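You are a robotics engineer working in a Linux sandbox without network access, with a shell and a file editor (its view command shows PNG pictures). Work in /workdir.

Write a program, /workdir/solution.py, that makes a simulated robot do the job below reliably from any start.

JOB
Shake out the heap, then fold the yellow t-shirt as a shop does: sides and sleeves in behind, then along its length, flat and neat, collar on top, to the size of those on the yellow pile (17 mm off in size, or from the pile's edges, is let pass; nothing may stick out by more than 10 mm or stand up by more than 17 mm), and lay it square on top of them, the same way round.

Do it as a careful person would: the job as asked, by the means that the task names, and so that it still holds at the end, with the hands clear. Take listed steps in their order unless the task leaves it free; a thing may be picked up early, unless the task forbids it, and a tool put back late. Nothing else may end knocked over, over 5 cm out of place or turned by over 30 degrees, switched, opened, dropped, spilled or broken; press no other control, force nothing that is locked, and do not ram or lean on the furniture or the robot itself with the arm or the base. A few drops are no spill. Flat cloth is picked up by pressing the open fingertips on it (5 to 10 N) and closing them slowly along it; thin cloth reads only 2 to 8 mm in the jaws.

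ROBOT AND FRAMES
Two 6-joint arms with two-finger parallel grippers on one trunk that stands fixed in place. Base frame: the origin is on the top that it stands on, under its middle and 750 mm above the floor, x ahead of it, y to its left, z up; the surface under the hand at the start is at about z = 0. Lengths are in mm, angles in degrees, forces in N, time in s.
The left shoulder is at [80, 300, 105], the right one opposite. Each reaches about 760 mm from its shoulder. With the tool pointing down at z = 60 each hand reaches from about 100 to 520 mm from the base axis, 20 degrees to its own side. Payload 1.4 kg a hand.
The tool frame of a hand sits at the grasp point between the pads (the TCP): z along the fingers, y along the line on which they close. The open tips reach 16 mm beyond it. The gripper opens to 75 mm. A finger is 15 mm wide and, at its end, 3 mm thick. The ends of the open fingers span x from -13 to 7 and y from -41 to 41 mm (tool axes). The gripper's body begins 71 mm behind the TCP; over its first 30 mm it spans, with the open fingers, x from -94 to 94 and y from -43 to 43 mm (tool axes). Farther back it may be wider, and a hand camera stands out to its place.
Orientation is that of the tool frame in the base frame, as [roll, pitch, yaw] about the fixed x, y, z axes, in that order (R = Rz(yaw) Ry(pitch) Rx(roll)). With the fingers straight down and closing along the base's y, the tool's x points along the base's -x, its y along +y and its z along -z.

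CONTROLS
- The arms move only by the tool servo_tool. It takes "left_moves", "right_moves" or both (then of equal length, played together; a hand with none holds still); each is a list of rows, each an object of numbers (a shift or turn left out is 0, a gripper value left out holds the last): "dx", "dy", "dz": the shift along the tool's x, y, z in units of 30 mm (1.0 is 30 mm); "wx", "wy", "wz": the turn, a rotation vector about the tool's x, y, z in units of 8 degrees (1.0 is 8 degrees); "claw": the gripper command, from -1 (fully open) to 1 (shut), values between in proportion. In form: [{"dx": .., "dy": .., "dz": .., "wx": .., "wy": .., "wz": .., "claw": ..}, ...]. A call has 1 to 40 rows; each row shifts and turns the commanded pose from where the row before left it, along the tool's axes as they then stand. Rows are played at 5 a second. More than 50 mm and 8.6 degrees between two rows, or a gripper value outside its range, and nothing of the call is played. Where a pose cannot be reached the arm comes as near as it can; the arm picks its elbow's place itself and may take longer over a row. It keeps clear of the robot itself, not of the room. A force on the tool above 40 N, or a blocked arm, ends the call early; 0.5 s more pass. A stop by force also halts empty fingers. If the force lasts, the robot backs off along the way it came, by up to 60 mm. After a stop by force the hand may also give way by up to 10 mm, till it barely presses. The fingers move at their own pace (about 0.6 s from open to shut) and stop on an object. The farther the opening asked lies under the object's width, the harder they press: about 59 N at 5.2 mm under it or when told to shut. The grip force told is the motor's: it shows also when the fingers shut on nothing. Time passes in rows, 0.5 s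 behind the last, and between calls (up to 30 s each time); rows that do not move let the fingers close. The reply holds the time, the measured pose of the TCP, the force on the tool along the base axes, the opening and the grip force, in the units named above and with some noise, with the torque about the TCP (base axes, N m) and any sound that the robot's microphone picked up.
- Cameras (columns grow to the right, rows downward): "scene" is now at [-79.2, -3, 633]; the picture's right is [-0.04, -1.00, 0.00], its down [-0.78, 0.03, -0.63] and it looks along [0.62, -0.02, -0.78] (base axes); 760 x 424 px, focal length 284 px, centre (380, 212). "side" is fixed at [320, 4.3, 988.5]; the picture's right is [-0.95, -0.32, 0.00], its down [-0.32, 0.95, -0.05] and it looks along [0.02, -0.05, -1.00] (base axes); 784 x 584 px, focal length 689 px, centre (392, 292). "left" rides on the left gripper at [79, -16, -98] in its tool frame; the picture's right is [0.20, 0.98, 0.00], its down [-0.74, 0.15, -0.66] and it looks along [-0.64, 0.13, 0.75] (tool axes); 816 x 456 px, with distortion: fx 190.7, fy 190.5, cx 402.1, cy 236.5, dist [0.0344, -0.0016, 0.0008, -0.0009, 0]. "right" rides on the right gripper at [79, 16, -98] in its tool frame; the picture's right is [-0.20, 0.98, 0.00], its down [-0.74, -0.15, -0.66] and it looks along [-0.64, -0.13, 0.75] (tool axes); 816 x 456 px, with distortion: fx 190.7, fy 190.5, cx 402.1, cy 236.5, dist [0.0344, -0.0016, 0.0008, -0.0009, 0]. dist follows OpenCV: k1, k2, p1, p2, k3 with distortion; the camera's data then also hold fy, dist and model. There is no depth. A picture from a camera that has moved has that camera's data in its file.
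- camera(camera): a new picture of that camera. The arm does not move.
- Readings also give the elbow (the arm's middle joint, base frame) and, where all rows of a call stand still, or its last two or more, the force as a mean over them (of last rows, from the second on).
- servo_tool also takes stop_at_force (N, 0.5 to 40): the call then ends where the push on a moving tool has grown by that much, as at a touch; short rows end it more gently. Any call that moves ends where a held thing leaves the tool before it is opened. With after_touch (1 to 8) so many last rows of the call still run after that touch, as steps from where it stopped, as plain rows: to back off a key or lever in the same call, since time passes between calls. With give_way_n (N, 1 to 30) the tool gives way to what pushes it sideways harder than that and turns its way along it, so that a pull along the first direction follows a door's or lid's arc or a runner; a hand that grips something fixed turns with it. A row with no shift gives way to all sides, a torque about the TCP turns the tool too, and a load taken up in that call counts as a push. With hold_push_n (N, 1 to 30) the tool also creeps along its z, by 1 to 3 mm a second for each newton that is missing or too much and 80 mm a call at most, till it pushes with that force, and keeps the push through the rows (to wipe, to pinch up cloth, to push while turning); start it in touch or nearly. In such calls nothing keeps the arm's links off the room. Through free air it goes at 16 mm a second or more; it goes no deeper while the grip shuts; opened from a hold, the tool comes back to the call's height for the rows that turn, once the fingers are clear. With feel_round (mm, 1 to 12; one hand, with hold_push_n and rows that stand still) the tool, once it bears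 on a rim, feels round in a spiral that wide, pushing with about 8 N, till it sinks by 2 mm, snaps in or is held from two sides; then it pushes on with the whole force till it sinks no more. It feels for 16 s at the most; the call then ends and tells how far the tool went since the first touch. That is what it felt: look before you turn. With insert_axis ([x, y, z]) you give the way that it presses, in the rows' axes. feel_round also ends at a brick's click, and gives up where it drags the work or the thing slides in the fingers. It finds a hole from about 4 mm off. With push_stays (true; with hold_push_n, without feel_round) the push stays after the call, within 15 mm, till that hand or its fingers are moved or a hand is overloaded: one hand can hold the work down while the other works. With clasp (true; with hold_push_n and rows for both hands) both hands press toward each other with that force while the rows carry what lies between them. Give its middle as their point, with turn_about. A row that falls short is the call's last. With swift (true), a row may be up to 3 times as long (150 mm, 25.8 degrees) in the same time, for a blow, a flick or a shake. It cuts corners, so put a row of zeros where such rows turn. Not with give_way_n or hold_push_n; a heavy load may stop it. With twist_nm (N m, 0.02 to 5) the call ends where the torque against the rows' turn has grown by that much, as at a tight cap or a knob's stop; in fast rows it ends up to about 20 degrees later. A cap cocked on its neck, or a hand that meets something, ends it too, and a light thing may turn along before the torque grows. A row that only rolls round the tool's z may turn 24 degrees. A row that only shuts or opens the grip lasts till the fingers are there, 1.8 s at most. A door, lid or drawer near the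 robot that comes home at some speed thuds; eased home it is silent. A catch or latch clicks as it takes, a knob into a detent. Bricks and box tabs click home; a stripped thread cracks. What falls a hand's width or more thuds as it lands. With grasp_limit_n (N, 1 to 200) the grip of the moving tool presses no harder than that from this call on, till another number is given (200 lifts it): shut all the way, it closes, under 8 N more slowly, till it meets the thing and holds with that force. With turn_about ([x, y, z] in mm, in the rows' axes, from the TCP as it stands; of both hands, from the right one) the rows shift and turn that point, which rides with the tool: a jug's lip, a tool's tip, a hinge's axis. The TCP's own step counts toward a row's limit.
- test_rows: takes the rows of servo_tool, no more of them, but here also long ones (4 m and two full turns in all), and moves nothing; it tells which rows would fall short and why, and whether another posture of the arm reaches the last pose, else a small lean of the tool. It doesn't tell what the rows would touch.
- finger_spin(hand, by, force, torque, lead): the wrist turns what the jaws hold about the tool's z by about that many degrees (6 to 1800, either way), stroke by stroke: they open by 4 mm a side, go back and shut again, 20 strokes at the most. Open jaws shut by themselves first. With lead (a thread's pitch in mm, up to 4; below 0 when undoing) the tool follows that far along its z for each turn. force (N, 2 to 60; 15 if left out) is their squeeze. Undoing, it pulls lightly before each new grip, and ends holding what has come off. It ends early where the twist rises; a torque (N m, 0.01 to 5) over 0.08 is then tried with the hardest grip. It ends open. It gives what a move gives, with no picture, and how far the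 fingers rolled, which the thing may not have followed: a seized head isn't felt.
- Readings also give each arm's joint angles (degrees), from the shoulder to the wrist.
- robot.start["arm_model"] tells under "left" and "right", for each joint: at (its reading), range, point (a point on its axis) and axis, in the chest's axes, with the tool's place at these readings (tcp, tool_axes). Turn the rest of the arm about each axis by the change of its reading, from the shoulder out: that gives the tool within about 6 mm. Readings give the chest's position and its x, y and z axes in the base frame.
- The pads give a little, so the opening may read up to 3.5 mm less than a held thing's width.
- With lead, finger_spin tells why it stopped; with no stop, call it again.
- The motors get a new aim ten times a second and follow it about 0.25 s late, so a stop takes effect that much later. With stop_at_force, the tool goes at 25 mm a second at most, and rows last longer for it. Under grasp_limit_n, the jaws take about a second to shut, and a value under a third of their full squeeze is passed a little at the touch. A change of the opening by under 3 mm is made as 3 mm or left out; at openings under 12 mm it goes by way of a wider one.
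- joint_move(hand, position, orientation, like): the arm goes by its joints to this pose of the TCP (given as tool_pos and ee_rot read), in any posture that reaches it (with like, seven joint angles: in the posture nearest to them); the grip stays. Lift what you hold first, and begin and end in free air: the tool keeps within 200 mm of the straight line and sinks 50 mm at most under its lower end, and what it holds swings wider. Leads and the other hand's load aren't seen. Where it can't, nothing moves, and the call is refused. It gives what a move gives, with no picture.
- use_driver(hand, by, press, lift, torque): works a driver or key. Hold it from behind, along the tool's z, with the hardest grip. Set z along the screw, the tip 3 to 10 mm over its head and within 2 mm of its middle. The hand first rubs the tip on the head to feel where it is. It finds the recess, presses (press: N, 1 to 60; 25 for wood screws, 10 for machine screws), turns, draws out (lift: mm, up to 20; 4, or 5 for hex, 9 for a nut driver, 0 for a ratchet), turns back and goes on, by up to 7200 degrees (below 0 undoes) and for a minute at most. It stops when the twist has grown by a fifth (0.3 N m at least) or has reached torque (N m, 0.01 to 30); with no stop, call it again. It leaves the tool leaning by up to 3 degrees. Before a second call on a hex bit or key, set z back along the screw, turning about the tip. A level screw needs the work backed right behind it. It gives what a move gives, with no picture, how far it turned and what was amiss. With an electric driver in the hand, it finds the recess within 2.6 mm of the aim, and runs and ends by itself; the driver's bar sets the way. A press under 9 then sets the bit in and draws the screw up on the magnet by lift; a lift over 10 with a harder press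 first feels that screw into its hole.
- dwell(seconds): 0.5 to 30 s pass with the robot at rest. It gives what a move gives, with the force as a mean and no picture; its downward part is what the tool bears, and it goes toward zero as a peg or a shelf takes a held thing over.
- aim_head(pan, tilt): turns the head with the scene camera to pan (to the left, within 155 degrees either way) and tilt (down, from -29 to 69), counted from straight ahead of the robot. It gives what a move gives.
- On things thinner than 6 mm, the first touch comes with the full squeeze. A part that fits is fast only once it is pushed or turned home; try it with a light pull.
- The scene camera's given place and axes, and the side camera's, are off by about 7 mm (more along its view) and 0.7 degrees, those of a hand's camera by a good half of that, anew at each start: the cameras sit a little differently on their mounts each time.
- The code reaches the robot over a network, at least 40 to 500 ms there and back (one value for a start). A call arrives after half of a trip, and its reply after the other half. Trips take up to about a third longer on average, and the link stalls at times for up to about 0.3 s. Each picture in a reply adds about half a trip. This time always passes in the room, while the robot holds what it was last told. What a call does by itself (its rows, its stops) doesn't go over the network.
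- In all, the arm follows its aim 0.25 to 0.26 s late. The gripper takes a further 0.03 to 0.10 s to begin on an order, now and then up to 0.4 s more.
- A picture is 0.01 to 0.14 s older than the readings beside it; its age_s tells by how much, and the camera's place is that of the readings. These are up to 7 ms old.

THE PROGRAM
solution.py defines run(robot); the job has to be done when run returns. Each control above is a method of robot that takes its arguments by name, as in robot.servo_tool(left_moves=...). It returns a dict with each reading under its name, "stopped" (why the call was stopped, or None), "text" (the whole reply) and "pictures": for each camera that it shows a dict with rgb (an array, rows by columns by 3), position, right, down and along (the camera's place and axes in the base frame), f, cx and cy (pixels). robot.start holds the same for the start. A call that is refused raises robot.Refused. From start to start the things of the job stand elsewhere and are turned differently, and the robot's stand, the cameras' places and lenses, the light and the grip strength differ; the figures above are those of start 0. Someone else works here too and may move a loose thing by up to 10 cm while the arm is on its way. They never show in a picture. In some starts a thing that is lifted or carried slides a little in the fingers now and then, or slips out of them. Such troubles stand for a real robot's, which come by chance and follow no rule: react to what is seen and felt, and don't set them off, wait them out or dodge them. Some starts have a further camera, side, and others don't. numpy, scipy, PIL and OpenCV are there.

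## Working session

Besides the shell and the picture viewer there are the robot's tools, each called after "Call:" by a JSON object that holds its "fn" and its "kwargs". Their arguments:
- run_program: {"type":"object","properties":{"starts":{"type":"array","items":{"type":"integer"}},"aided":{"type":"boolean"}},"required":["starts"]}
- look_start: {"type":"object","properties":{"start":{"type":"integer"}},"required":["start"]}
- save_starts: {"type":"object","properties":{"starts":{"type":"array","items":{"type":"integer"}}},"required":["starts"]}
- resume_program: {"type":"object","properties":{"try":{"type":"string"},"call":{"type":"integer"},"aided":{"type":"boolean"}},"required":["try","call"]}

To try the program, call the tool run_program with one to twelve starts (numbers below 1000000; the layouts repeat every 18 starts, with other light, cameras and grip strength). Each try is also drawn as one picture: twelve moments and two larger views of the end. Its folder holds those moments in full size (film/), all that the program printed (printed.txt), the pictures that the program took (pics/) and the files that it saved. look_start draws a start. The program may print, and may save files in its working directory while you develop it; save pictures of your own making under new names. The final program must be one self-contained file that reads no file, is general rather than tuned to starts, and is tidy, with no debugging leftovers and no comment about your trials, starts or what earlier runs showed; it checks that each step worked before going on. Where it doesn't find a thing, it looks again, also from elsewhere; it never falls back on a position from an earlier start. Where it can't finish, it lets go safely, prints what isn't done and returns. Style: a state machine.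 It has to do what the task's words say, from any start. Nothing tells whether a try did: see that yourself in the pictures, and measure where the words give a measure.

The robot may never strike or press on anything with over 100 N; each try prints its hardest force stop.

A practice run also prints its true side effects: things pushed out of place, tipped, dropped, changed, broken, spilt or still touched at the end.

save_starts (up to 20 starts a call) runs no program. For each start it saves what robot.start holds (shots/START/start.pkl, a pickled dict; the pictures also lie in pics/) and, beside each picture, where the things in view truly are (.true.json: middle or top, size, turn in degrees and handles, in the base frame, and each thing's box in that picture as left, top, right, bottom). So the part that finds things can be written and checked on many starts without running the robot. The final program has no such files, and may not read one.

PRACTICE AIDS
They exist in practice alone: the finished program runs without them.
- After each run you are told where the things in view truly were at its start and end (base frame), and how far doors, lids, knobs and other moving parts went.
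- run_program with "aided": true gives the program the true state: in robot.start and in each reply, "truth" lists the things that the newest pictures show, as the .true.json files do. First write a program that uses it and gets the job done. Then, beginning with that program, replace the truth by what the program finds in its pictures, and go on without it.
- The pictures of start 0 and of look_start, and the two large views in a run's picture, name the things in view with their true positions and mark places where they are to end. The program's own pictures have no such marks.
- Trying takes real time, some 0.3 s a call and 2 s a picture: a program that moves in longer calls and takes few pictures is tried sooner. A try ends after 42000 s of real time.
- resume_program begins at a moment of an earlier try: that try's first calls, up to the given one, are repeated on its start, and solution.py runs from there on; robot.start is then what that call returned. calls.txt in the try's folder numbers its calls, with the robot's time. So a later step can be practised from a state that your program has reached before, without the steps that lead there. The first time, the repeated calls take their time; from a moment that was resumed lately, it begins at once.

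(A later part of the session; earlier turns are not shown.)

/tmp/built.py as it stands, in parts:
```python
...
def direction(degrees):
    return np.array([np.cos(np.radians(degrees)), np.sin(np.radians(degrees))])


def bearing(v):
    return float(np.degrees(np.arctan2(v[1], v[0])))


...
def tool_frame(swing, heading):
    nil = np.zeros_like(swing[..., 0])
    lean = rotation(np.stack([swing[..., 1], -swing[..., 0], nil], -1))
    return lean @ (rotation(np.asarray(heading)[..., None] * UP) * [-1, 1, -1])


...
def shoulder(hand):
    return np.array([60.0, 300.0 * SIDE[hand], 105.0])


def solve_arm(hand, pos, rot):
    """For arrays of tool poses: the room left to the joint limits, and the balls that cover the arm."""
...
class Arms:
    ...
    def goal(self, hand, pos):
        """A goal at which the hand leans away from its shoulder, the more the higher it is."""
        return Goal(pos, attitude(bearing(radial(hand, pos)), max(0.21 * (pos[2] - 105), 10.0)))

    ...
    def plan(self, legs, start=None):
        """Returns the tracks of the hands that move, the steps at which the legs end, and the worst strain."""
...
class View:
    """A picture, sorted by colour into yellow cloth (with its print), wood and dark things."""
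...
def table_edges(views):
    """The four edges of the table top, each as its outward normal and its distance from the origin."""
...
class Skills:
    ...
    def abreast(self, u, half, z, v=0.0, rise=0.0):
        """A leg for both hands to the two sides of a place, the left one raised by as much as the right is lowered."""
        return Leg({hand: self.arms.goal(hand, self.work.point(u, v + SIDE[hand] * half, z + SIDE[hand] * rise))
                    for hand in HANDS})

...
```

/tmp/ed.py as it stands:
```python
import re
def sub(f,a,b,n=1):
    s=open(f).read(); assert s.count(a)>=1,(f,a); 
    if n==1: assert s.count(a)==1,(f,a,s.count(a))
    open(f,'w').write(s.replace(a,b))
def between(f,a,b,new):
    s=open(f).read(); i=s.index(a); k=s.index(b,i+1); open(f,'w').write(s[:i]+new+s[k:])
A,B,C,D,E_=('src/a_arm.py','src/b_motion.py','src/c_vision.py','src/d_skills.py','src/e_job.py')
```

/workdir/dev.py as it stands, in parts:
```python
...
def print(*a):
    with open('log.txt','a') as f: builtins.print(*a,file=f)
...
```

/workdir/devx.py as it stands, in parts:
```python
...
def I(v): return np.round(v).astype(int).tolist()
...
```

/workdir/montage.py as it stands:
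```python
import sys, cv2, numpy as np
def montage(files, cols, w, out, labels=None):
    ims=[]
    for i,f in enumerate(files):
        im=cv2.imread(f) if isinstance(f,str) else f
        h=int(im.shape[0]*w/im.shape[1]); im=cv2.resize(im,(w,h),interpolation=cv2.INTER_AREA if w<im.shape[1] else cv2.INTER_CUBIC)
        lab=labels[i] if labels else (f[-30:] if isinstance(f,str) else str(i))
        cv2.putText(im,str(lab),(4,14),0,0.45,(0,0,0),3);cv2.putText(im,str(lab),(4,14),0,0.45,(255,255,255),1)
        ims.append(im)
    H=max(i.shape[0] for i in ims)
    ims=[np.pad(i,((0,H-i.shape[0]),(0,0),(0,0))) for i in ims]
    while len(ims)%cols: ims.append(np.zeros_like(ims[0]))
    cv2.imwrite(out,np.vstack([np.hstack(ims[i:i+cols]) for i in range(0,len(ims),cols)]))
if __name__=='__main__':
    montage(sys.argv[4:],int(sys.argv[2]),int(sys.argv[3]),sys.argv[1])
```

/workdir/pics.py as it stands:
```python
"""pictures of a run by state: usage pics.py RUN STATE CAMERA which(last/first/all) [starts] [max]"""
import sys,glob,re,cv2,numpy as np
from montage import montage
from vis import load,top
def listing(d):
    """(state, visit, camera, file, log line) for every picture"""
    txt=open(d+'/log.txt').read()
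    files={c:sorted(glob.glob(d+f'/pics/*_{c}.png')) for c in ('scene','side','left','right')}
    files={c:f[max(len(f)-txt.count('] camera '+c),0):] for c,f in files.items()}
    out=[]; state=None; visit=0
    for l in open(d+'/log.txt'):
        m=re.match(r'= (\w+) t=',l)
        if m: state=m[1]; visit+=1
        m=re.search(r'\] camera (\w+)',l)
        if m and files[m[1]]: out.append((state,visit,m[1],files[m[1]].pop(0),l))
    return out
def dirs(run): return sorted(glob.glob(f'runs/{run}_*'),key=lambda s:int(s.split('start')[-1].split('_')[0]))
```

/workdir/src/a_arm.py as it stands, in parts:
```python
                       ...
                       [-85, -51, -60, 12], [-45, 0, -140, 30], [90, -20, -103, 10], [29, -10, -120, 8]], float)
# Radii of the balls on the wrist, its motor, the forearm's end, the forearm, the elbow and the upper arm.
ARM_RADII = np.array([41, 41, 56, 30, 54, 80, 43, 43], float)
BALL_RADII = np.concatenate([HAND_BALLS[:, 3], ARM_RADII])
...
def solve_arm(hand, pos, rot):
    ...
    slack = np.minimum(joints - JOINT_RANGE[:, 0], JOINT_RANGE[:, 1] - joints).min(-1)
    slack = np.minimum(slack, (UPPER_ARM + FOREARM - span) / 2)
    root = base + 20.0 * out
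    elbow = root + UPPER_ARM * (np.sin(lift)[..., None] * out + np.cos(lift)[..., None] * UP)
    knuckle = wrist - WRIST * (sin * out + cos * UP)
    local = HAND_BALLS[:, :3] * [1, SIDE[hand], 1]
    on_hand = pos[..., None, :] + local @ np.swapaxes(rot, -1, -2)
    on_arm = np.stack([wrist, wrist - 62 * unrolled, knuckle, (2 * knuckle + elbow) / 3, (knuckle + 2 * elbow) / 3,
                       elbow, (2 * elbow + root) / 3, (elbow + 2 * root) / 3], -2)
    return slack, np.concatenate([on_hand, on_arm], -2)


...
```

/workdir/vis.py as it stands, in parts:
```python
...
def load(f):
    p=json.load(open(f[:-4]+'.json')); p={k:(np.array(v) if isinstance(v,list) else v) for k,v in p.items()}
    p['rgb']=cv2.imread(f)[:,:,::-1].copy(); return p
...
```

View /workdir/v/a.png

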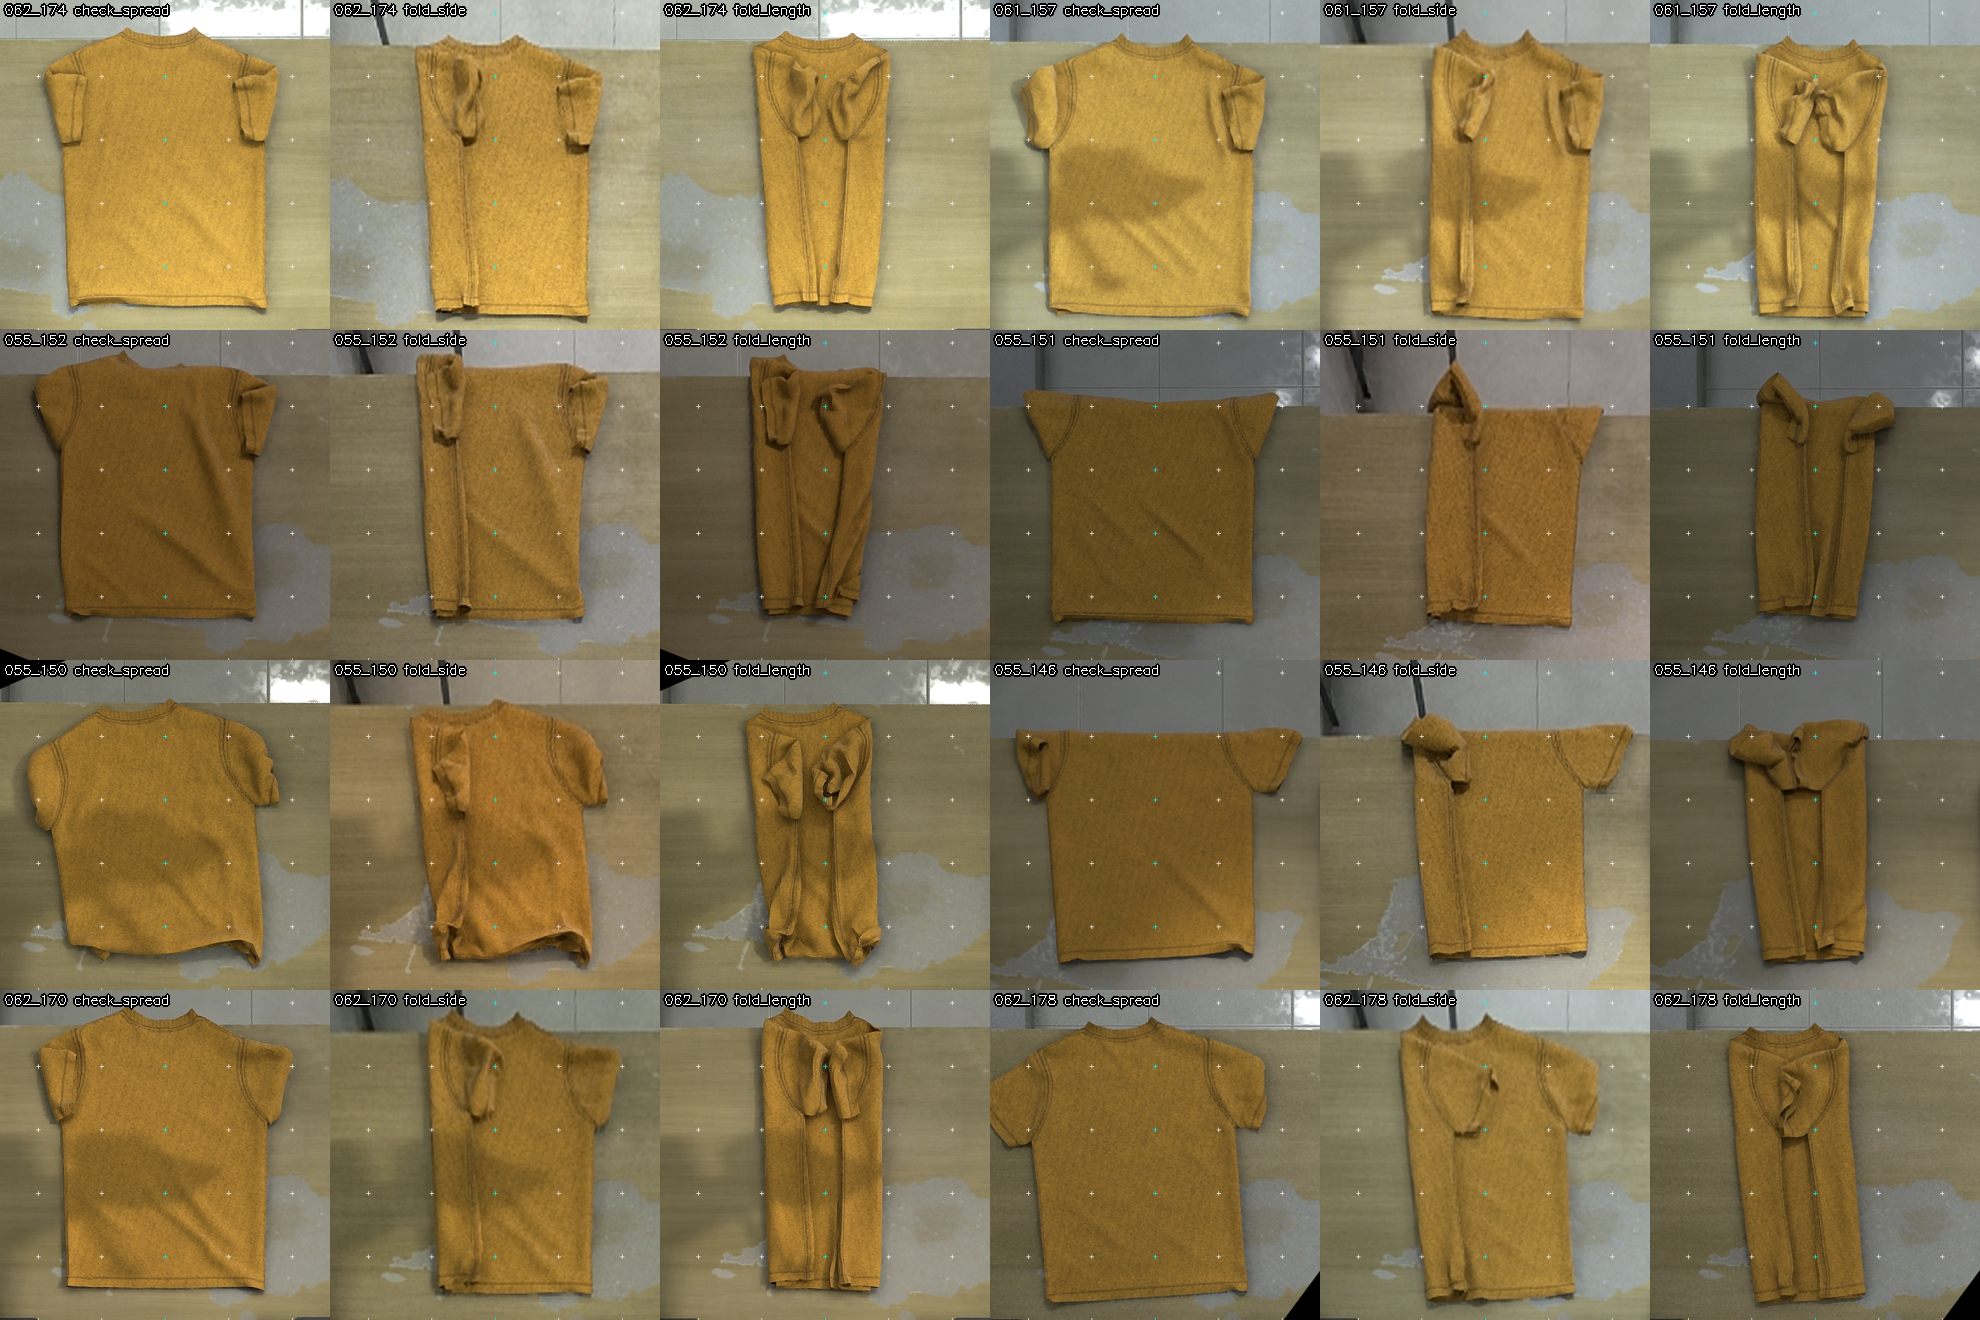

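```bash
cd /workdir && grep -n -B8 -A8 "TROUBLE" runs/062_start171/log.txt | cut -c1-420 | head -60; python - <<'E'
exec(open('/workdir/devx.py').read())
from vis import load
fs=[f for f in sorted(glob.glob('runs/062_start171/pics/*_scene.png')) if '000_' not in f]
print([(round(bearing(e[0])),e[1]) for e in table_edges([View(load(f)) for f in fs[:3]])])
E
```

```text
140- #105 [2875s t=199.8]    | l4 [399,184,487] e[-1,-6,-3] a[72,-36,-27] F[0,-2,-2] g5.1/41 | r4 [398,-178,487] e[-2,12,-3] a[72,36,27] F[0,2,-3] g4.5/60
141- #106 [2901s t=201.0] aim_head  
142- #107 [2905s t=] camera scene  [[363,-160,263],[382,94,206],[419,153,512],[397,-167,503]] n[433,63,490] open 0.16 top 541.0
143-=   hang area 77k print 0 at None depths [245, 260, 284, 272, 290, 251] half 180 tilt/dep/w/over/mid [-10, 275, 282, 2, -6]
144-= choose_regrip t=201.0 #107
145-= lay_lower_edge t=201.0 #107
146- #108 [2943s t=203.2]   stopped in row 7 (left hand): the arm was blocked (forearm on something outside); the commanded pose is now the measured one | l32 [241,172,405] e[-89,-148,175] a[26,2,4] F[2,4,0] g5.1/40 | r32 [237,-156,352] e[-93,164,122] a[26,-2,-4] F[1,-1,0] g4.3/60
147-   >> the left forearm leant on something,up to 20 N / stopped in row 7 (left hand): the arm was blocked (forearm on something outside); the commanded pose is now the measured one
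148:= TROUBLE Trouble a move ended short of its goal | line ['move', 'play']
149- #109 [2967s t=204.5]    | l3 [339,230,421] e[-2,-4,1] a[64,-15,-13] F[0,-2,4] g5.1/40 | r3 [335,-93,416] e[-4,1,-4] a[53,39,36] F[-2,0,-6] g4.3/60
150-   >> the left forearm leant on something,up to 4 N
151- #110 [3004s t=206.5]    | l7 [344,226,143] e[2,-9,3] a[10,-2,-13] F[1,0,2] g5.1/40 | r7 [338,-94,140] e[0,0,0] a[8,6,36] F[3,3,3] g4.3/60
152- #111 [3021s t=207.7]    | l1 [344,227,143] e[2,-8,3] a[10,-2,-13] F[0,0,1] g45.1/0 | r1 [338,-94,139] e[0,0,-1] a[8,6,36] F[1,1,1] g44.3/0
153- #112 [3029s t=209.6]    | l6 [334,314,231] e[4,-6,1] a[26,2,4] F[0,-1,-1] g45.1/0 | r6 [332,-320,228] e[2,0,-2] a[26,-2,-4] F[0,1,-2] g44.3/0
154-= park_tray t=209.6 #112
155- #113 [3030s t=211.2]    | l5 [273,319,401] e[3,-1,1] a[62,6,5] F[0,-2,-4] g45.1/0 | r5 [273,-320,400] e[3,0,0] a[62,-6,-5] F[0,2,-4] g44.3/0
156- #114 [3031s t=212.9] aim_head  
[(-1, 504.02799623047946), (89, 427.04102591157306), (179, 234.43866493335668), (-91, 895.3298416105456)]
```

```bash
cd /workdir && cat fake.py | head -40; cat > /tmp/t171.py <<'E'
exec(open('/workdir/devx.py').read())
import pickle
st=pickle.load(open('shots/0/start.pkl','rb'))
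class R: start=st
j=Job(R()); a=j.arms
a.walls=[(direction(89),427.),(direction(179),234.)]
for h,p in (('left',[400,190,490.]),('right',[400,-190,490.])):
    a.pos[h]=np.array(p); a.att[h]=j.arms.goal(h,np.array(p)).att
for U in (232,260):
  for hs,tilt,dep,mid in ((180,-10,275,-6),(130,0,380,0),(240,0,230,0),(200,20,300,40)):
    half, rise = (hs - 14) * direction(-tilt); v, depth = -mid, min(0.8 * dep + 82, 420)
    legs=[j.abreast(u, half, depth + z, v, rise) for u, z in ((U, 75), (U, 28), (U+100, -18))]
    tr,ends,strain=a.plan(legs); t=tr['left']; fr=tool_frame(t[:,3:5],t[:,5]); sl,b=solve_arm('left',t[:,:3],fr)
    w=b[:,8]; r=np.linalg.norm(w[:,:2]-shoulder('left')[:2],axis=1); k=r.argmin()
    print(U,hs,'strain',round(strain,2),'min wrist radius',I(r[k]),'pos',I(t[k,:3]),'att',I(t[k,3:6]),'wrist',I(w[k]),'elbow',I(b[k,13]),'max elbow y',I(b[:,13,1].max()),'min x',I(b[:,13,0].min()))
E
python /tmp/t171.py
```

```text
"""dry run of solution.py: kinematics only"""
import sys,numpy as np
from scipy.spatial.transform import Rotation as R_
class Fake:
    class Refused(Exception): pass
    def __init__(s,l=(232,203,85),r=(230,-202,85),gap=4,truth=None):
        s.p={'left':np.array(l,float),'right':np.array(r,float)}; s.R={h:R_.from_euler('xyz',[180,0,180],degrees=True).as_matrix() for h in s.p}; s.g={h:gap for h in s.p}; s.t=0; s.truth=truth; s.start=s.rd()
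    def rd(s):
        d=dict(t=round(s.t,1),stopped=None,text='',pictures={},truth=s.truth)
        for h in s.p: d.update({h+'_tool_pos':s.p[h].tolist(),h+'_ee_rot':R_.from_matrix(s.R[h]).as_euler('xyz',degrees=True).tolist(),h+'_finger_gap':round(s.g[h],1),h+'_grip_force':0,h+'_wrist_force':[0,0,0]})
        return d
    def servo_tool(s,**k):
        for h in s.p:
            for row in k.get(h+'_moves',[]):
                d=np.array([row[x] for x in('dx','dy','dz')])*30; w=np.array([row[x] for x in('wx','wy','wz')])*8
                m=3 if k.get('swift') else 1
                assert np.linalg.norm(d)<=50*m and np.linalg.norm(w)<=8.6*m,(d,w)
                s.p[h]=s.p[h]+s.R[h]@d; s.R[h]=s.R[h]@R_.from_rotvec(w,degrees=True).as_matrix(); s.g[h]=max(4,(1-row['claw'])*37.5)
        s.t+=0.5+0.2*max(len(k.get(h+'_moves',[])) for h in s.p); return s.rd()
    def __getattr__(s,n): return lambda **k: s.rd()
if __name__=='__main__':
    import os; os.makedirs('/tmp/f_start0',exist_ok=True); os.chdir('/tmp/f_start0'); open('log.txt','w')
    ns={}; exec(open('/workdir/solution.py').read(),ns)
    try: ns['run'](Fake(*eval(sys.argv[1]) if len(sys.argv)>1 else ()))
    finally: print(open('log.txt').read())
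232 180 strain 0.08 min wrist radius 98 pos [232, 169, 406] att [46, -35, -37] wrist [138, 241, 531] elbow [-7, 351, 348] max elbow y 355 min x -30
232 130 strain 0.0 min wrist radius 111 pos [232, 116, 461] att [48, -51, -47] wrist [136, 219, 560] elbow [17, 346, 356] max elbow y 346 min x 3
232 240 strain 0.0 min wrist radius 89 pos [232, 226, 341] att [46, -20, -23] wrist [142, 265, 482] elbow [-50, 347, 329] max elbow y 347 min x -50
232 200 strain 0.0 min wrist radius 149 pos [262, 145, 361] att [42, -32, -39] wrist [176, 207, 497] elbow [1, 347, 351] max elbow y 348 min x 1
260 180 strain 0.0 min wrist radius 110 pos [260, 169, 406] att [53, -35, -33] wrist [152, 240, 520] elbow [-19, 352, 343] max elbow y 352 min x -19
260 130 strain 0.0 min wrist radius 123 pos [260, 116, 461] att [55, -51, -43] wrist [150, 217, 547] elbow [3, 353, 350] max elbow y 353 min x 3
260 240 strain 0.0 min wrist radius 115 pos [260, 226, 341] att [46, -17, -20] wrist [168, 260, 482] elbow [-38, 336, 338] max elbow y 336 min x -38
260 200 strain 0.0 min wrist radius 165 pos [260, 135, 333] att [37, -31, -40] wrist [187, 195, 477] elbow [5, 346, 353] max elbow y 346 min x 5
```

```bash
cd /workdir && ls runs/062_start171/film; python - <<'E'
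import glob,cv2,numpy as np
from montage import montage
fs=[f for f in sorted(glob.glob('runs/062_start171/pics/*_scene.png')) if '000_' not in f]
ims=[cv2.imread(fs[0])]+[cv2.imread(f) for f in sorted(glob.glob('runs/062_start171/film/*'))[8:10]]+[cv2.imread(f) for f in glob.glob('runs/062_start171/pics/000_side.png')]
ims=[cv2.resize(i,(800,int(800*i.shape[0]/i.shape[1]))) for i in ims]; H=max(i.shape[0] for i in ims)
ims=[np.pad(i,((0,H-i.shape[0]),(0,0),(0,0))) for i in ims]
while len(ims)<4: ims.append(ims[0]*0)
cv2.imwrite('v/a.png',np.vstack([np.hstack(ims[:2]),np.hstack(ims[2:4])]))
E
```

```text
00_0s.png
01_10s.png
02_39s.png
03_68s.png
04_82s.png
05_101s.png
06_128s.png
07_152s.png
08_177s.png
09_213s.png
10_265s.png
11_287s.png
```

View /workdir/v/a.png

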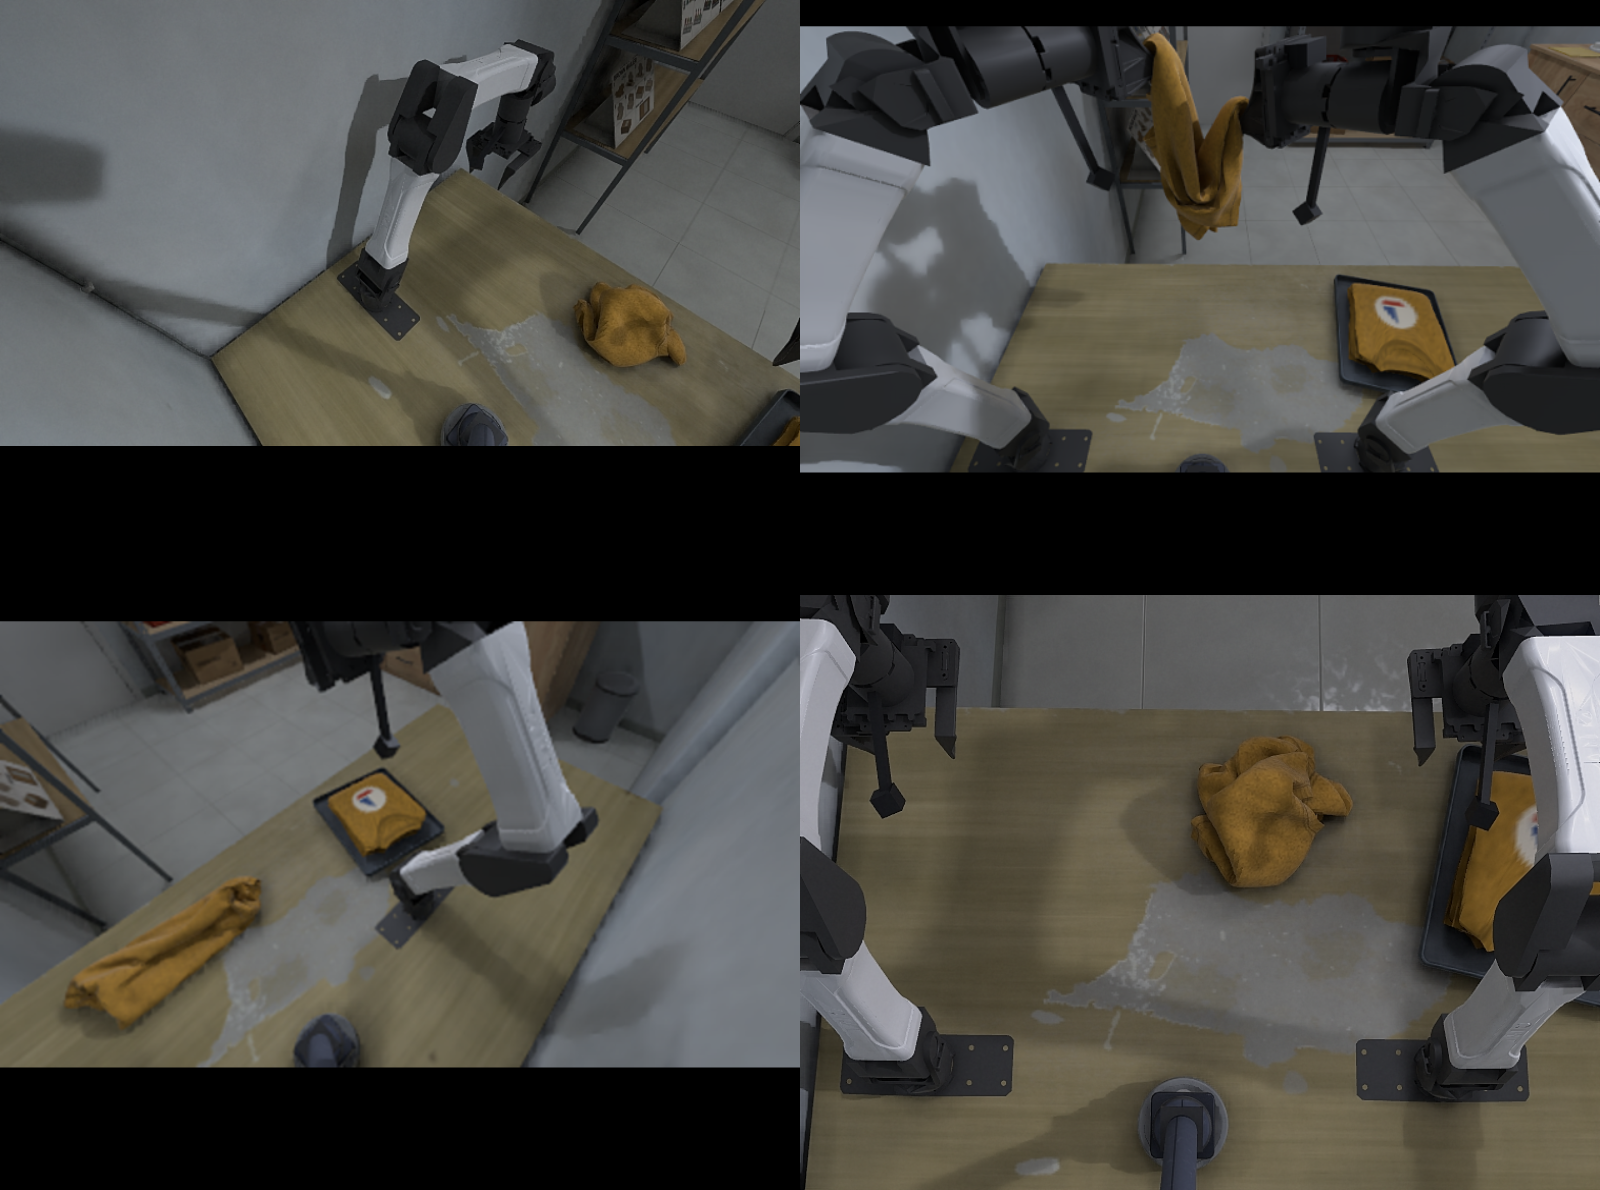

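```bash
cd /workdir && cp -r src /tmp/src_bak_063 && python - <<'E'
exec(open('/tmp/ed.py').read())
sub(A,"""# Radii of the balls on the wrist, its motor, the forearm's end, the forearm, the elbow and the upper arm.
ARM_RADII = np.array([41, 41, 56, 30, 54, 80, 43, 43], float)""","""# Radii of the balls on the wrist, its motor, the forearm's end, the forearm, the elbow and the upper arm.
ARM_RADII = np.array([41, 41, 56, 30, 54, 52, 80, 43, 43], float)""")
sub(A,"""                       elbow, (2 * elbow + root) / 3""","""                       elbow - 42 * out, elbow, (2 * elbow + root) / 3""")
E
sed -i 's/b\[k,13\]/b[k,14]/; s/b\[:,13,1\]/b[:,14,1]/; s/b\[:,13,0\]/b[:,14,0]/' /tmp/t171.py; python /tmp/t171.py; cat dry3.py | head -60; python - <<'E'
exec(open('/workdir/devx.py').read())
from vis import load
from pics import dirs
seen=set()
for d in dirs('061')+dirs('062'):
    n=int(d.split('start')[-1])
    fs=[f for f in sorted(glob.glob(d+'/pics/*_scene.png')) if '000_' not in f]
    print(n,n%18,[(round(bearing(e[0])),round(e[1])) for e in table_edges([View(load(f)) for f in fs[:3]])])
E
```

```text
232 180 strain 0.06 min wrist radius 97 pos [232, 169, 406] att [46, -35, -13] wrist [147, 256, 528] elbow [-18, 339, 346] max elbow y 339 min x -21
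232 130 strain 0.02 min wrist radius 117 pos [232, 116, 461] att [45, -48, -15] wrist [156, 232, 563] elbow [22, 327, 360] max elbow y 332 min x 11
232 240 strain 0.0 min wrist radius 89 pos [232, 226, 341] att [46, -20, -15] wrist [144, 270, 482] elbow [-53, 340, 329] max elbow y 341 min x -53
232 200 strain 0.24 min wrist radius 151 pos [232, 135, 333] att [31, -30, 2] wrist [188, 221, 476] elbow [-5, 340, 351] max elbow y 340 min x -5
260 180 strain 0.02 min wrist radius 121 pos [260, 169, 406] att [49, -32, -27] wrist [164, 238, 531] elbow [-1, 336, 353] max elbow y 336 min x -4
260 130 strain 0.03 min wrist radius 131 pos [260, 116, 461] att [51, -47, -29] wrist [163, 219, 559] elbow [19, 332, 359] max elbow y 332 min x 16
260 240 strain 0.0 min wrist radius 115 pos [260, 226, 341] att [46, -17, -20] wrist [168, 260, 482] elbow [-38, 336, 338] max elbow y 336 min x -38
260 200 strain 0.0 min wrist radius 169 pos [304, 152, 382] att [49, -29, -33] wrist [202, 209, 509] elbow [12, 331, 358] max elbow y 331 min x 12
exec(open('/workdir/dry4.py').read().split("if __name__=='__main__':\n for")[0])
g=globals()
def J():
    j=job(); prep(j); j.pile_size=np.array([227,187.]); return j
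for half,tilt,dep in ((240,0,215),(225,4,260),(150,0,420),(165,30,390),(165,-30,330),(220,0,340),(220,20,400),(190,-24,300)):
    j=J(); j.arms.move([j.abreast(400,half,490)]); j.half_span=half; j.drape=D(tilt=tilt,middle=-2*tilt,depth=dep)
    show(f'lay {half} {tilt} {dep}',j,j.lay_lower_edge)
j=J(); j.arms.gap=dict(left=0.,right=0.); j.arms.move([j.along_hem(420,146,490,82)]); j.half_span=146; show('turn',j,j.turn_over)
for fr in (Frame((330,-110),66),Frame((320,-100),80),Frame((340,-90),55),Frame((330,0),0),Frame((345,30),20),Frame((330,-30),-20),Frame((122,0),0)):
    j=J(); sp=j.spots(fr,{h:(0,SIDE[h]*142,-90*SIDE[h]) for h in HANDS},34.)
    j.take=lambda f:j.pinch(sp,None); j.half_span=142; j.look_at_hanging=lambda h:D(depths=lambda:[0],print_depth=lambda:None)
    show(f'take {I(fr.origin)} {fr.heading} {[I(s.att) for s in sp.values()]}',j,j.take_hem)
for hx,hy,off,e in ((120,12,((3,-20),(0,-10)),80),(135,0,((0,0),(0,0)),78),(125,-10,((-12,-8),(-10,12)),80),(135,0,((5,10),(5,-10)),82)):
    j=J(); j.shirt=Frame((hx,hy),1); j.offset={h:np.array(o,float) for h,o in zip(HANDS,off)}
    g['Spread']=lambda sc,f,h:D(frame=f,length=430,half=88,shape=D(edge=lambda ax,sg,*k:[e*sg if ax else 0]))
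    def take(f,*a):
        sp=f(None); j.pinch(sp,None); return sp
    j.take=take; j.shoulder_corner=lambda h,f,g:np.array([358,92*SIDE[h]])
    show(f'len {off}',j,j.fold_length)
for o in ((372,0,188),(390,10,175),(350,-10,180),(405,-10,180)):
    j=J(); j.shirt=Frame(o[:2],o[2]); g['Folded']=lambda sc,f,h:D(frame=f); show('flatten',j,j.flatten)
    j.pile=Frame((392,-225),1); j.find_pile=lambda:(None,D(frame=j.pile,shape=D(marks=np.array([[45,0]]))))
    j.arms.move([j.rest(high=True)]); show('sight',j,j.sight_pile)
    g['lying']=lambda *a:D(edge=lambda ax,sg,*k:[88*sg if ax else -108])
    j.take=lambda f,*a:j.pinch(f(None),None)
    show('stack',j,j.stack); show('above',j,lambda:(j.look_from_above(),j.arms.move([j.rest(high=True)])))
156 12 [(0, 547), (90, 673), (180, 199), (-90, 691)]
157 13 [(0, 563), (90, 427), (180, 197), (-90, 894)]
159 15 [(0, 485), (90, 515), (180, 263), (-90, 857)]
160 16 [(0, 551), (90, 427), (180, 209), (-90, 894)]
161 17 [(0, 511), (90, 535), (180, 245), (-90, 839)]
162 0 [(0, 551), (90, 481), (180, 197), (-90, 894)]
163 1 [(-1, 506), (89, 483), (179, 233), (-91, 896)]
164 2 [(-1, 506), (89, 525), (179, 244), (-91, 856)]
165 3 [(0, 565), (90, 785), (180, 193), (-90, 595)]
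166 4 [(1, 555), (91, 529), (-179, 198), (-89, 876)]
167 5 [(0, 503), (90, 629), (180, 245), (-90, 751)]
168 6 [(0, 571), (90, 491), (180, 191), (-90, 894)]
169 7 [(0, 527), (90, 449), (180, 245), (-90, 894)]
170 8 [(0, 559), (90, 431), (180, 199), (-90, 894)]
171 9 [(-1, 504), (89, 427), (179, 234), (-91, 895)]
172 10 [(-1, 556), (89, 876), (179, 200), (-91, 723)]
173 11 [(1, 556), (91, 580), (-179, 204), (-89, 803)]
174 12 [(0, 557), (90, 697), (180, 209), (-90, 691)]
175 13 [(0, 581), (90, 451), (180, 187), (-90, 894)]
176 14 [(-45, 895), (45, 398), (135, 428), (-135, 350)]
177 15 [(0, 523), (90, 541), (180, 239), (-90, 894)]
178 16 [(0, 559), (90, 433), (180, 193), (-90, 894)]
179 17 [(0, 505), (90, 521), (180, 247), (-90, 851)]
180 0 [(0, 547), (90, 469), (180, 199), (-90, 888)]
```

```bash
cd /workdir && grep "^= " runs/062_start176/log.txt | cut -c1-160 | head -50; ls runs | grep -E "start(14|32|50|68|86|104|122|140|158|176)$"; python - <<'E'
import glob,cv2,numpy as np
from vis import load,top
fs=[f for f in sorted(glob.glob('runs/062_start176/pics/*_scene.png')) if '000_' not in f]
ims=[cv2.imread(f) for f in fs[:3]]+[cv2.imread(sorted(glob.glob('runs/062_start176/film/*'))[6])]
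ims=[cv2.resize(i,(800,446)) for i in ims]
cv2.imwrite('v/a.png',np.vstack([np.hstack(ims[:2]),np.hstack(ims[2:4])]))
E
```

```text
= survey t=0 #0
= park_tray t=5.6 #6
= park_tray t=24.5 #16
= grab_heap t=28.2 #19
= hang t=53.5 #25
=   hang area 23k print 0 at None depths [185, 224, 215, 173, 0, 0] half 0 tilt/dep/w/over/mid [38, 151, 150, 29, -125]
= hang t=81.2 #36
=   hang area 32k print 0 at None depths [0, 0, 331, 412, 391, 0] half 0 tilt/dep/w/over/mid [40, 340, 108, 55, -201]
= stretch t=101.6 #47
=   hang area 54k print 0 at None depths [166, 157, 145, 127, 148, 124] half 222 tilt/dep/w/over/mid [6, 151, 336, 67, 32]
= choose_regrip t=113.0 #56
= trade t=113.0 #56
=   hang area 32k print 0 at None depths [0, 213, 228, 216, 213, 174] half 222 tilt/dep/w/over/mid [14, 218, 162, 11, -26]
= stretch t=137.3 #66
=   hang area 39k print 0 at None depths [166, 145, 112, 82, 103, 106] half 193 tilt/dep/w/over/mid [20, 128, 246, 133, -31]
= choose_regrip t=149.1 #75
= trade t=149.1 #75
=   hang area 30k print 0 at None depths [0, 254, 239, 191, 188, 89] half 193 tilt/dep/w/over/mid [30, 194, 186, 58, -84]
= stretch t=173.1 #85
=   hang area 32k print 0 at None depths [28, 42, 60, 130, 118, 114] half 222 tilt/dep/w/over/mid [0, 126, 186, 273, 93]
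= choose_regrip t=184.6 #94
= trade t=184.6 #94
=   hang area 32k print 0 at None depths [0, 194, 281, 296, 185, 194] half 222 tilt/dep/w/over/mid [40, 231, 120, 81, -118]
= stretch t=204.9 #104
=   hang area 100k print 0 at None depths [285, 279, 363, 384, 351, 312] half 179 tilt/dep/w/over/mid [40, 302, 234, 76, -134]
= choose_regrip t=214.7 #111
= trade t=214.7 #111
=   hang area 47k print 0 at None depths [0, 322, 325, 325, 373, 106] half 179 tilt/dep/w/over/mid [-24, 316, 174, 31, 142]
= stretch t=233.7 #121
=   hang area 53k print 0 at None depths [186, 192, 198, 194, 128, 50] half 220 tilt/dep/w/over/mid [-10, 200, 234, 40, -52]
= choose_regrip t=245.7 #130
= trade t=245.7 #130
=   hang area 30k print 0 at None depths [133, 244, 220, 181, 127, 0] half 220 tilt/dep/w/over/mid [38, 159, 192, 53, -122]
= stretch t=271.0 #140
=   hang area 32k print 0 at None depths [23, 50, 140, 179, 197, 203] half 152 tilt/dep/w/over/mid [-40, 121, 240, 93, 63]
= choose_regrip t=280.8 #147
= untwist t=280.8 #147
= hang t=283.1 #148
= STOP
= END t=283.1 real 4174
006_start14
023_start14
024_start14
044_start122
062_start176
063_start176
```

View /workdir/v/a.png

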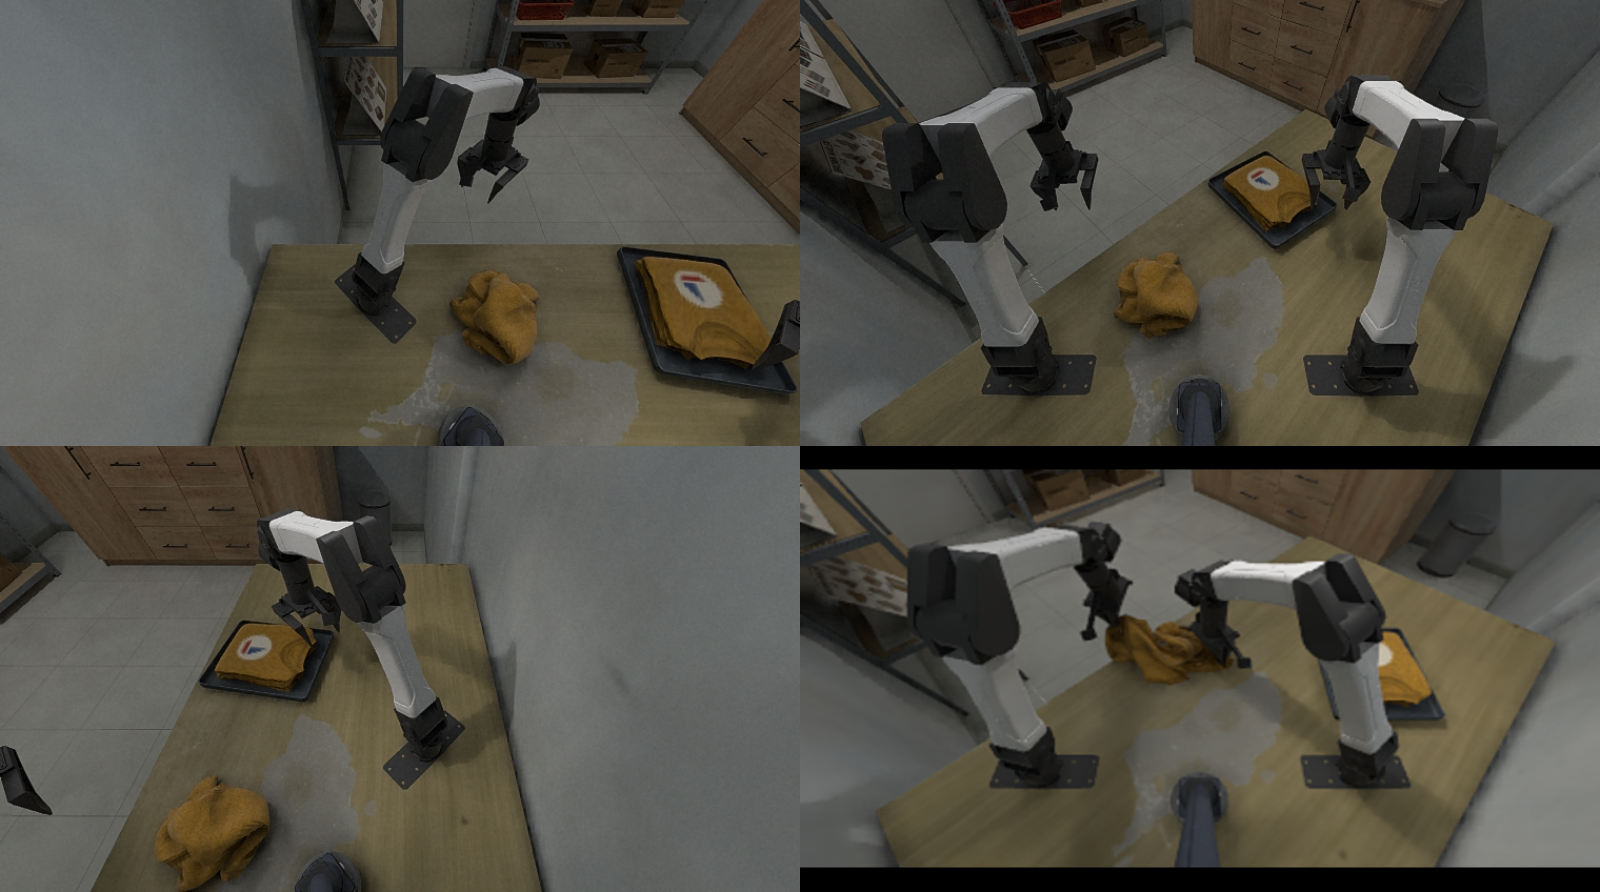

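```bash
cd /workdir && grep -n "self.work" src/*.py | cut -c1-190; cat dry4.py | head -40
```

```text
src/d_skills.py:41:        self.work = Frame((0, 0))
src/d_skills.py:60:        view = self.look(bearing(self.work.place([400, 0])) + aside, tilt)
src/d_skills.py:67:        return hanging(self.look_at_shirt(45), Frame(middle, self.work.heading), (-240.0, 240.0), middle[2])
src/d_skills.py:107:        return Leg({hand: self.arms.goal(hand, self.work.point(u, v + SIDE[hand] * half, z + SIDE[hand] * rise))
src/d_skills.py:112:        return Leg({hand: Goal(self.work.point(u, SIDE[hand] * half, z), facing(self.work, hand, twist, lean))
src/d_skills.py:183:        straight = bearing(radial(hand, self.work.place(tip))) - self.work.heading
src/d_skills.py:185:        return self.spots(self.work, {hand: (*(tip + 18 * inward), heading)}, 42.0)
src/d_skills.py:232:            return (self.work.local(place("left"))[1] - self.work.local(place("right"))[1]) / 2
src/d_skills.py:235:            way = at(direction(self.work.heading + 90), 0.0)
src/d_skills.py:256:            shift = self.work.place([340, 70]) - np.mean([arms.pos[hand][:2] for hand in aloft], 0)
src/e_job.py:40:        if self.work.local(self.pile.box(*self.pile_size / 2 + TRAY_MARGIN))[:, 1].max() < -250:
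src/e_job.py:42:        self.slide_tray(self.work.moved(*PARKED))
src/e_job.py:80:        return Leg({hand: self.arms.goal(hand, self.work.point(u, SIDE[self.holder] * v, z))
src/e_job.py:97:        self.take(lambda scene: self.tip_spot(taker, lying(scene, self.work, (120, 480), (-220, 220)), (-1, -0.7 * side)))
src/e_job.py:158:        self.hem = self.work.moved(320, 0)
src/e_job.py:164:            frame = self.work.moved(u, v, turn)
src/e_job.py:169:        swing = [Leg({"left": Goal(self.work.point(u, v, 28), facing(self.work, "left", twist, 0))})
src/e_job.py:171:        self.arms.move([holding(*step) for step in way_down] + self.smooth_off(self.work.heading - 75, ["right"])
src/e_job.py:173:        self.arms.move(swing + self.smooth_off(self.work.heading - 110, ["left"]) + [self.rest()])
src/e_job.py:174:        self.hem, self.turned = self.work.moved(330, -110, 66), True
src/e_job.py:219:        self.hem, self.spreads = self.work.moved(122, 0), self.spreads + 1
src/e_job.py:228:        if self.turned and shirt.half > 142 and reach > 12 and abs(wrap(shirt.frame.heading - self.work.heading)) < 7:
src/e_job.py:248:            near = max(22.0, 150 - self.work.local(self.shirt.place([0, 150 * side]))[0])
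src/e_job.py:343:        edge = self.work.local(self.shirt.box(*self.pile_size / 2))[:, 1].min()
src/e_job.py:344:        target = self.work.moved(BESIDE[0], min(BESIDE[1], edge - 12 - TRAY_MARGIN - self.pile_size[1] / 2))
exec(open('/workdir/dry2.py').read().split("if __name__")[0])
import fake
class Floor(Fake):
    floor=14.
    def rd(s):
        d=super().rd()
        for h in s.p:
            f=s.floor[h] if isinstance(s.floor,dict) else s.floor
            d[h+'_tool_pos'][2]=max(d[h+'_tool_pos'][2],f)
        return d
Fake=Floor
def prep(j):
    j.side=lambda:None; j.peek=lambda *a:None; j.look=lambda *a:None; j.picture=lambda *a:None; j.match=lambda *a:0
    pr=j.press
    def press(spots):
        j.robot.floor={h:spots[h].touch if h in spots else 0 for h in HANDS}; g=pr(spots); j.robot.floor=0; return g
    j.press=press
    mv=j.arms.move
    def move(legs,**k): mv(legs,**k); notes.append(str([I(j.arms.att[h]) for h in HANDS]).replace(' ',''))
    if VERB: j.arms.move=move
VERB=0
if __name__=='__main__':
 for hx,hy,off in ((120,12,((3,-20),(0,-10))),(120,0,((0,0),(0,0))),(112,-10,((-12,-8),(-10,8))),(135,0,((5,10),(5,-10)))):
    j=job(); prep(j); j.pile=Frame((392,-225),1); j.pile_size=np.array([227,187.]); j.shirt=Frame((hx,hy),1)
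    j.offset={h:np.array(o,float) for h,o in zip(HANDS,off)}
    globals()['Spread']=lambda sc,f,h:D(frame=f,length=430,half=88,shape=D(edge=lambda ax,sg,*k:[82*sg if ax else 0]))
    def take(f,*a):
        sp=f(None); j.pinch(sp,None); return sp
    j.take=take; j.shoulder_corner=lambda h,f,g:np.array([358,92*SIDE[h]])
    show('len',j,j.fold_length)
    j.find_pile=lambda:(None,D(frame=j.pile,shape=D(marks=np.array([[45,0]]))))
    j.offset={h:np.array(o,float) for h,o in zip(HANDS,off)}
    show('sight',j,j.sight_pile)
    j.shirt=Frame((hx+272,5),181)
    g=globals(); g['Folded']=lambda sc,f,h:D(frame=f); g['lying']=lambda *a:D(edge=lambda ax,sg,*k:[88*sg if ax else -108])
    j.take=lambda f,*a:j.pinch(f(None),None)
    show('stack',j,j.stack)
 j=job(); prep(j); j.arms.gap=dict(left=0.,right=0.); j.arms.move([j.along_hem(420,146,490,82)]); j.half_span=146; show('spread',j,j.spread)
```

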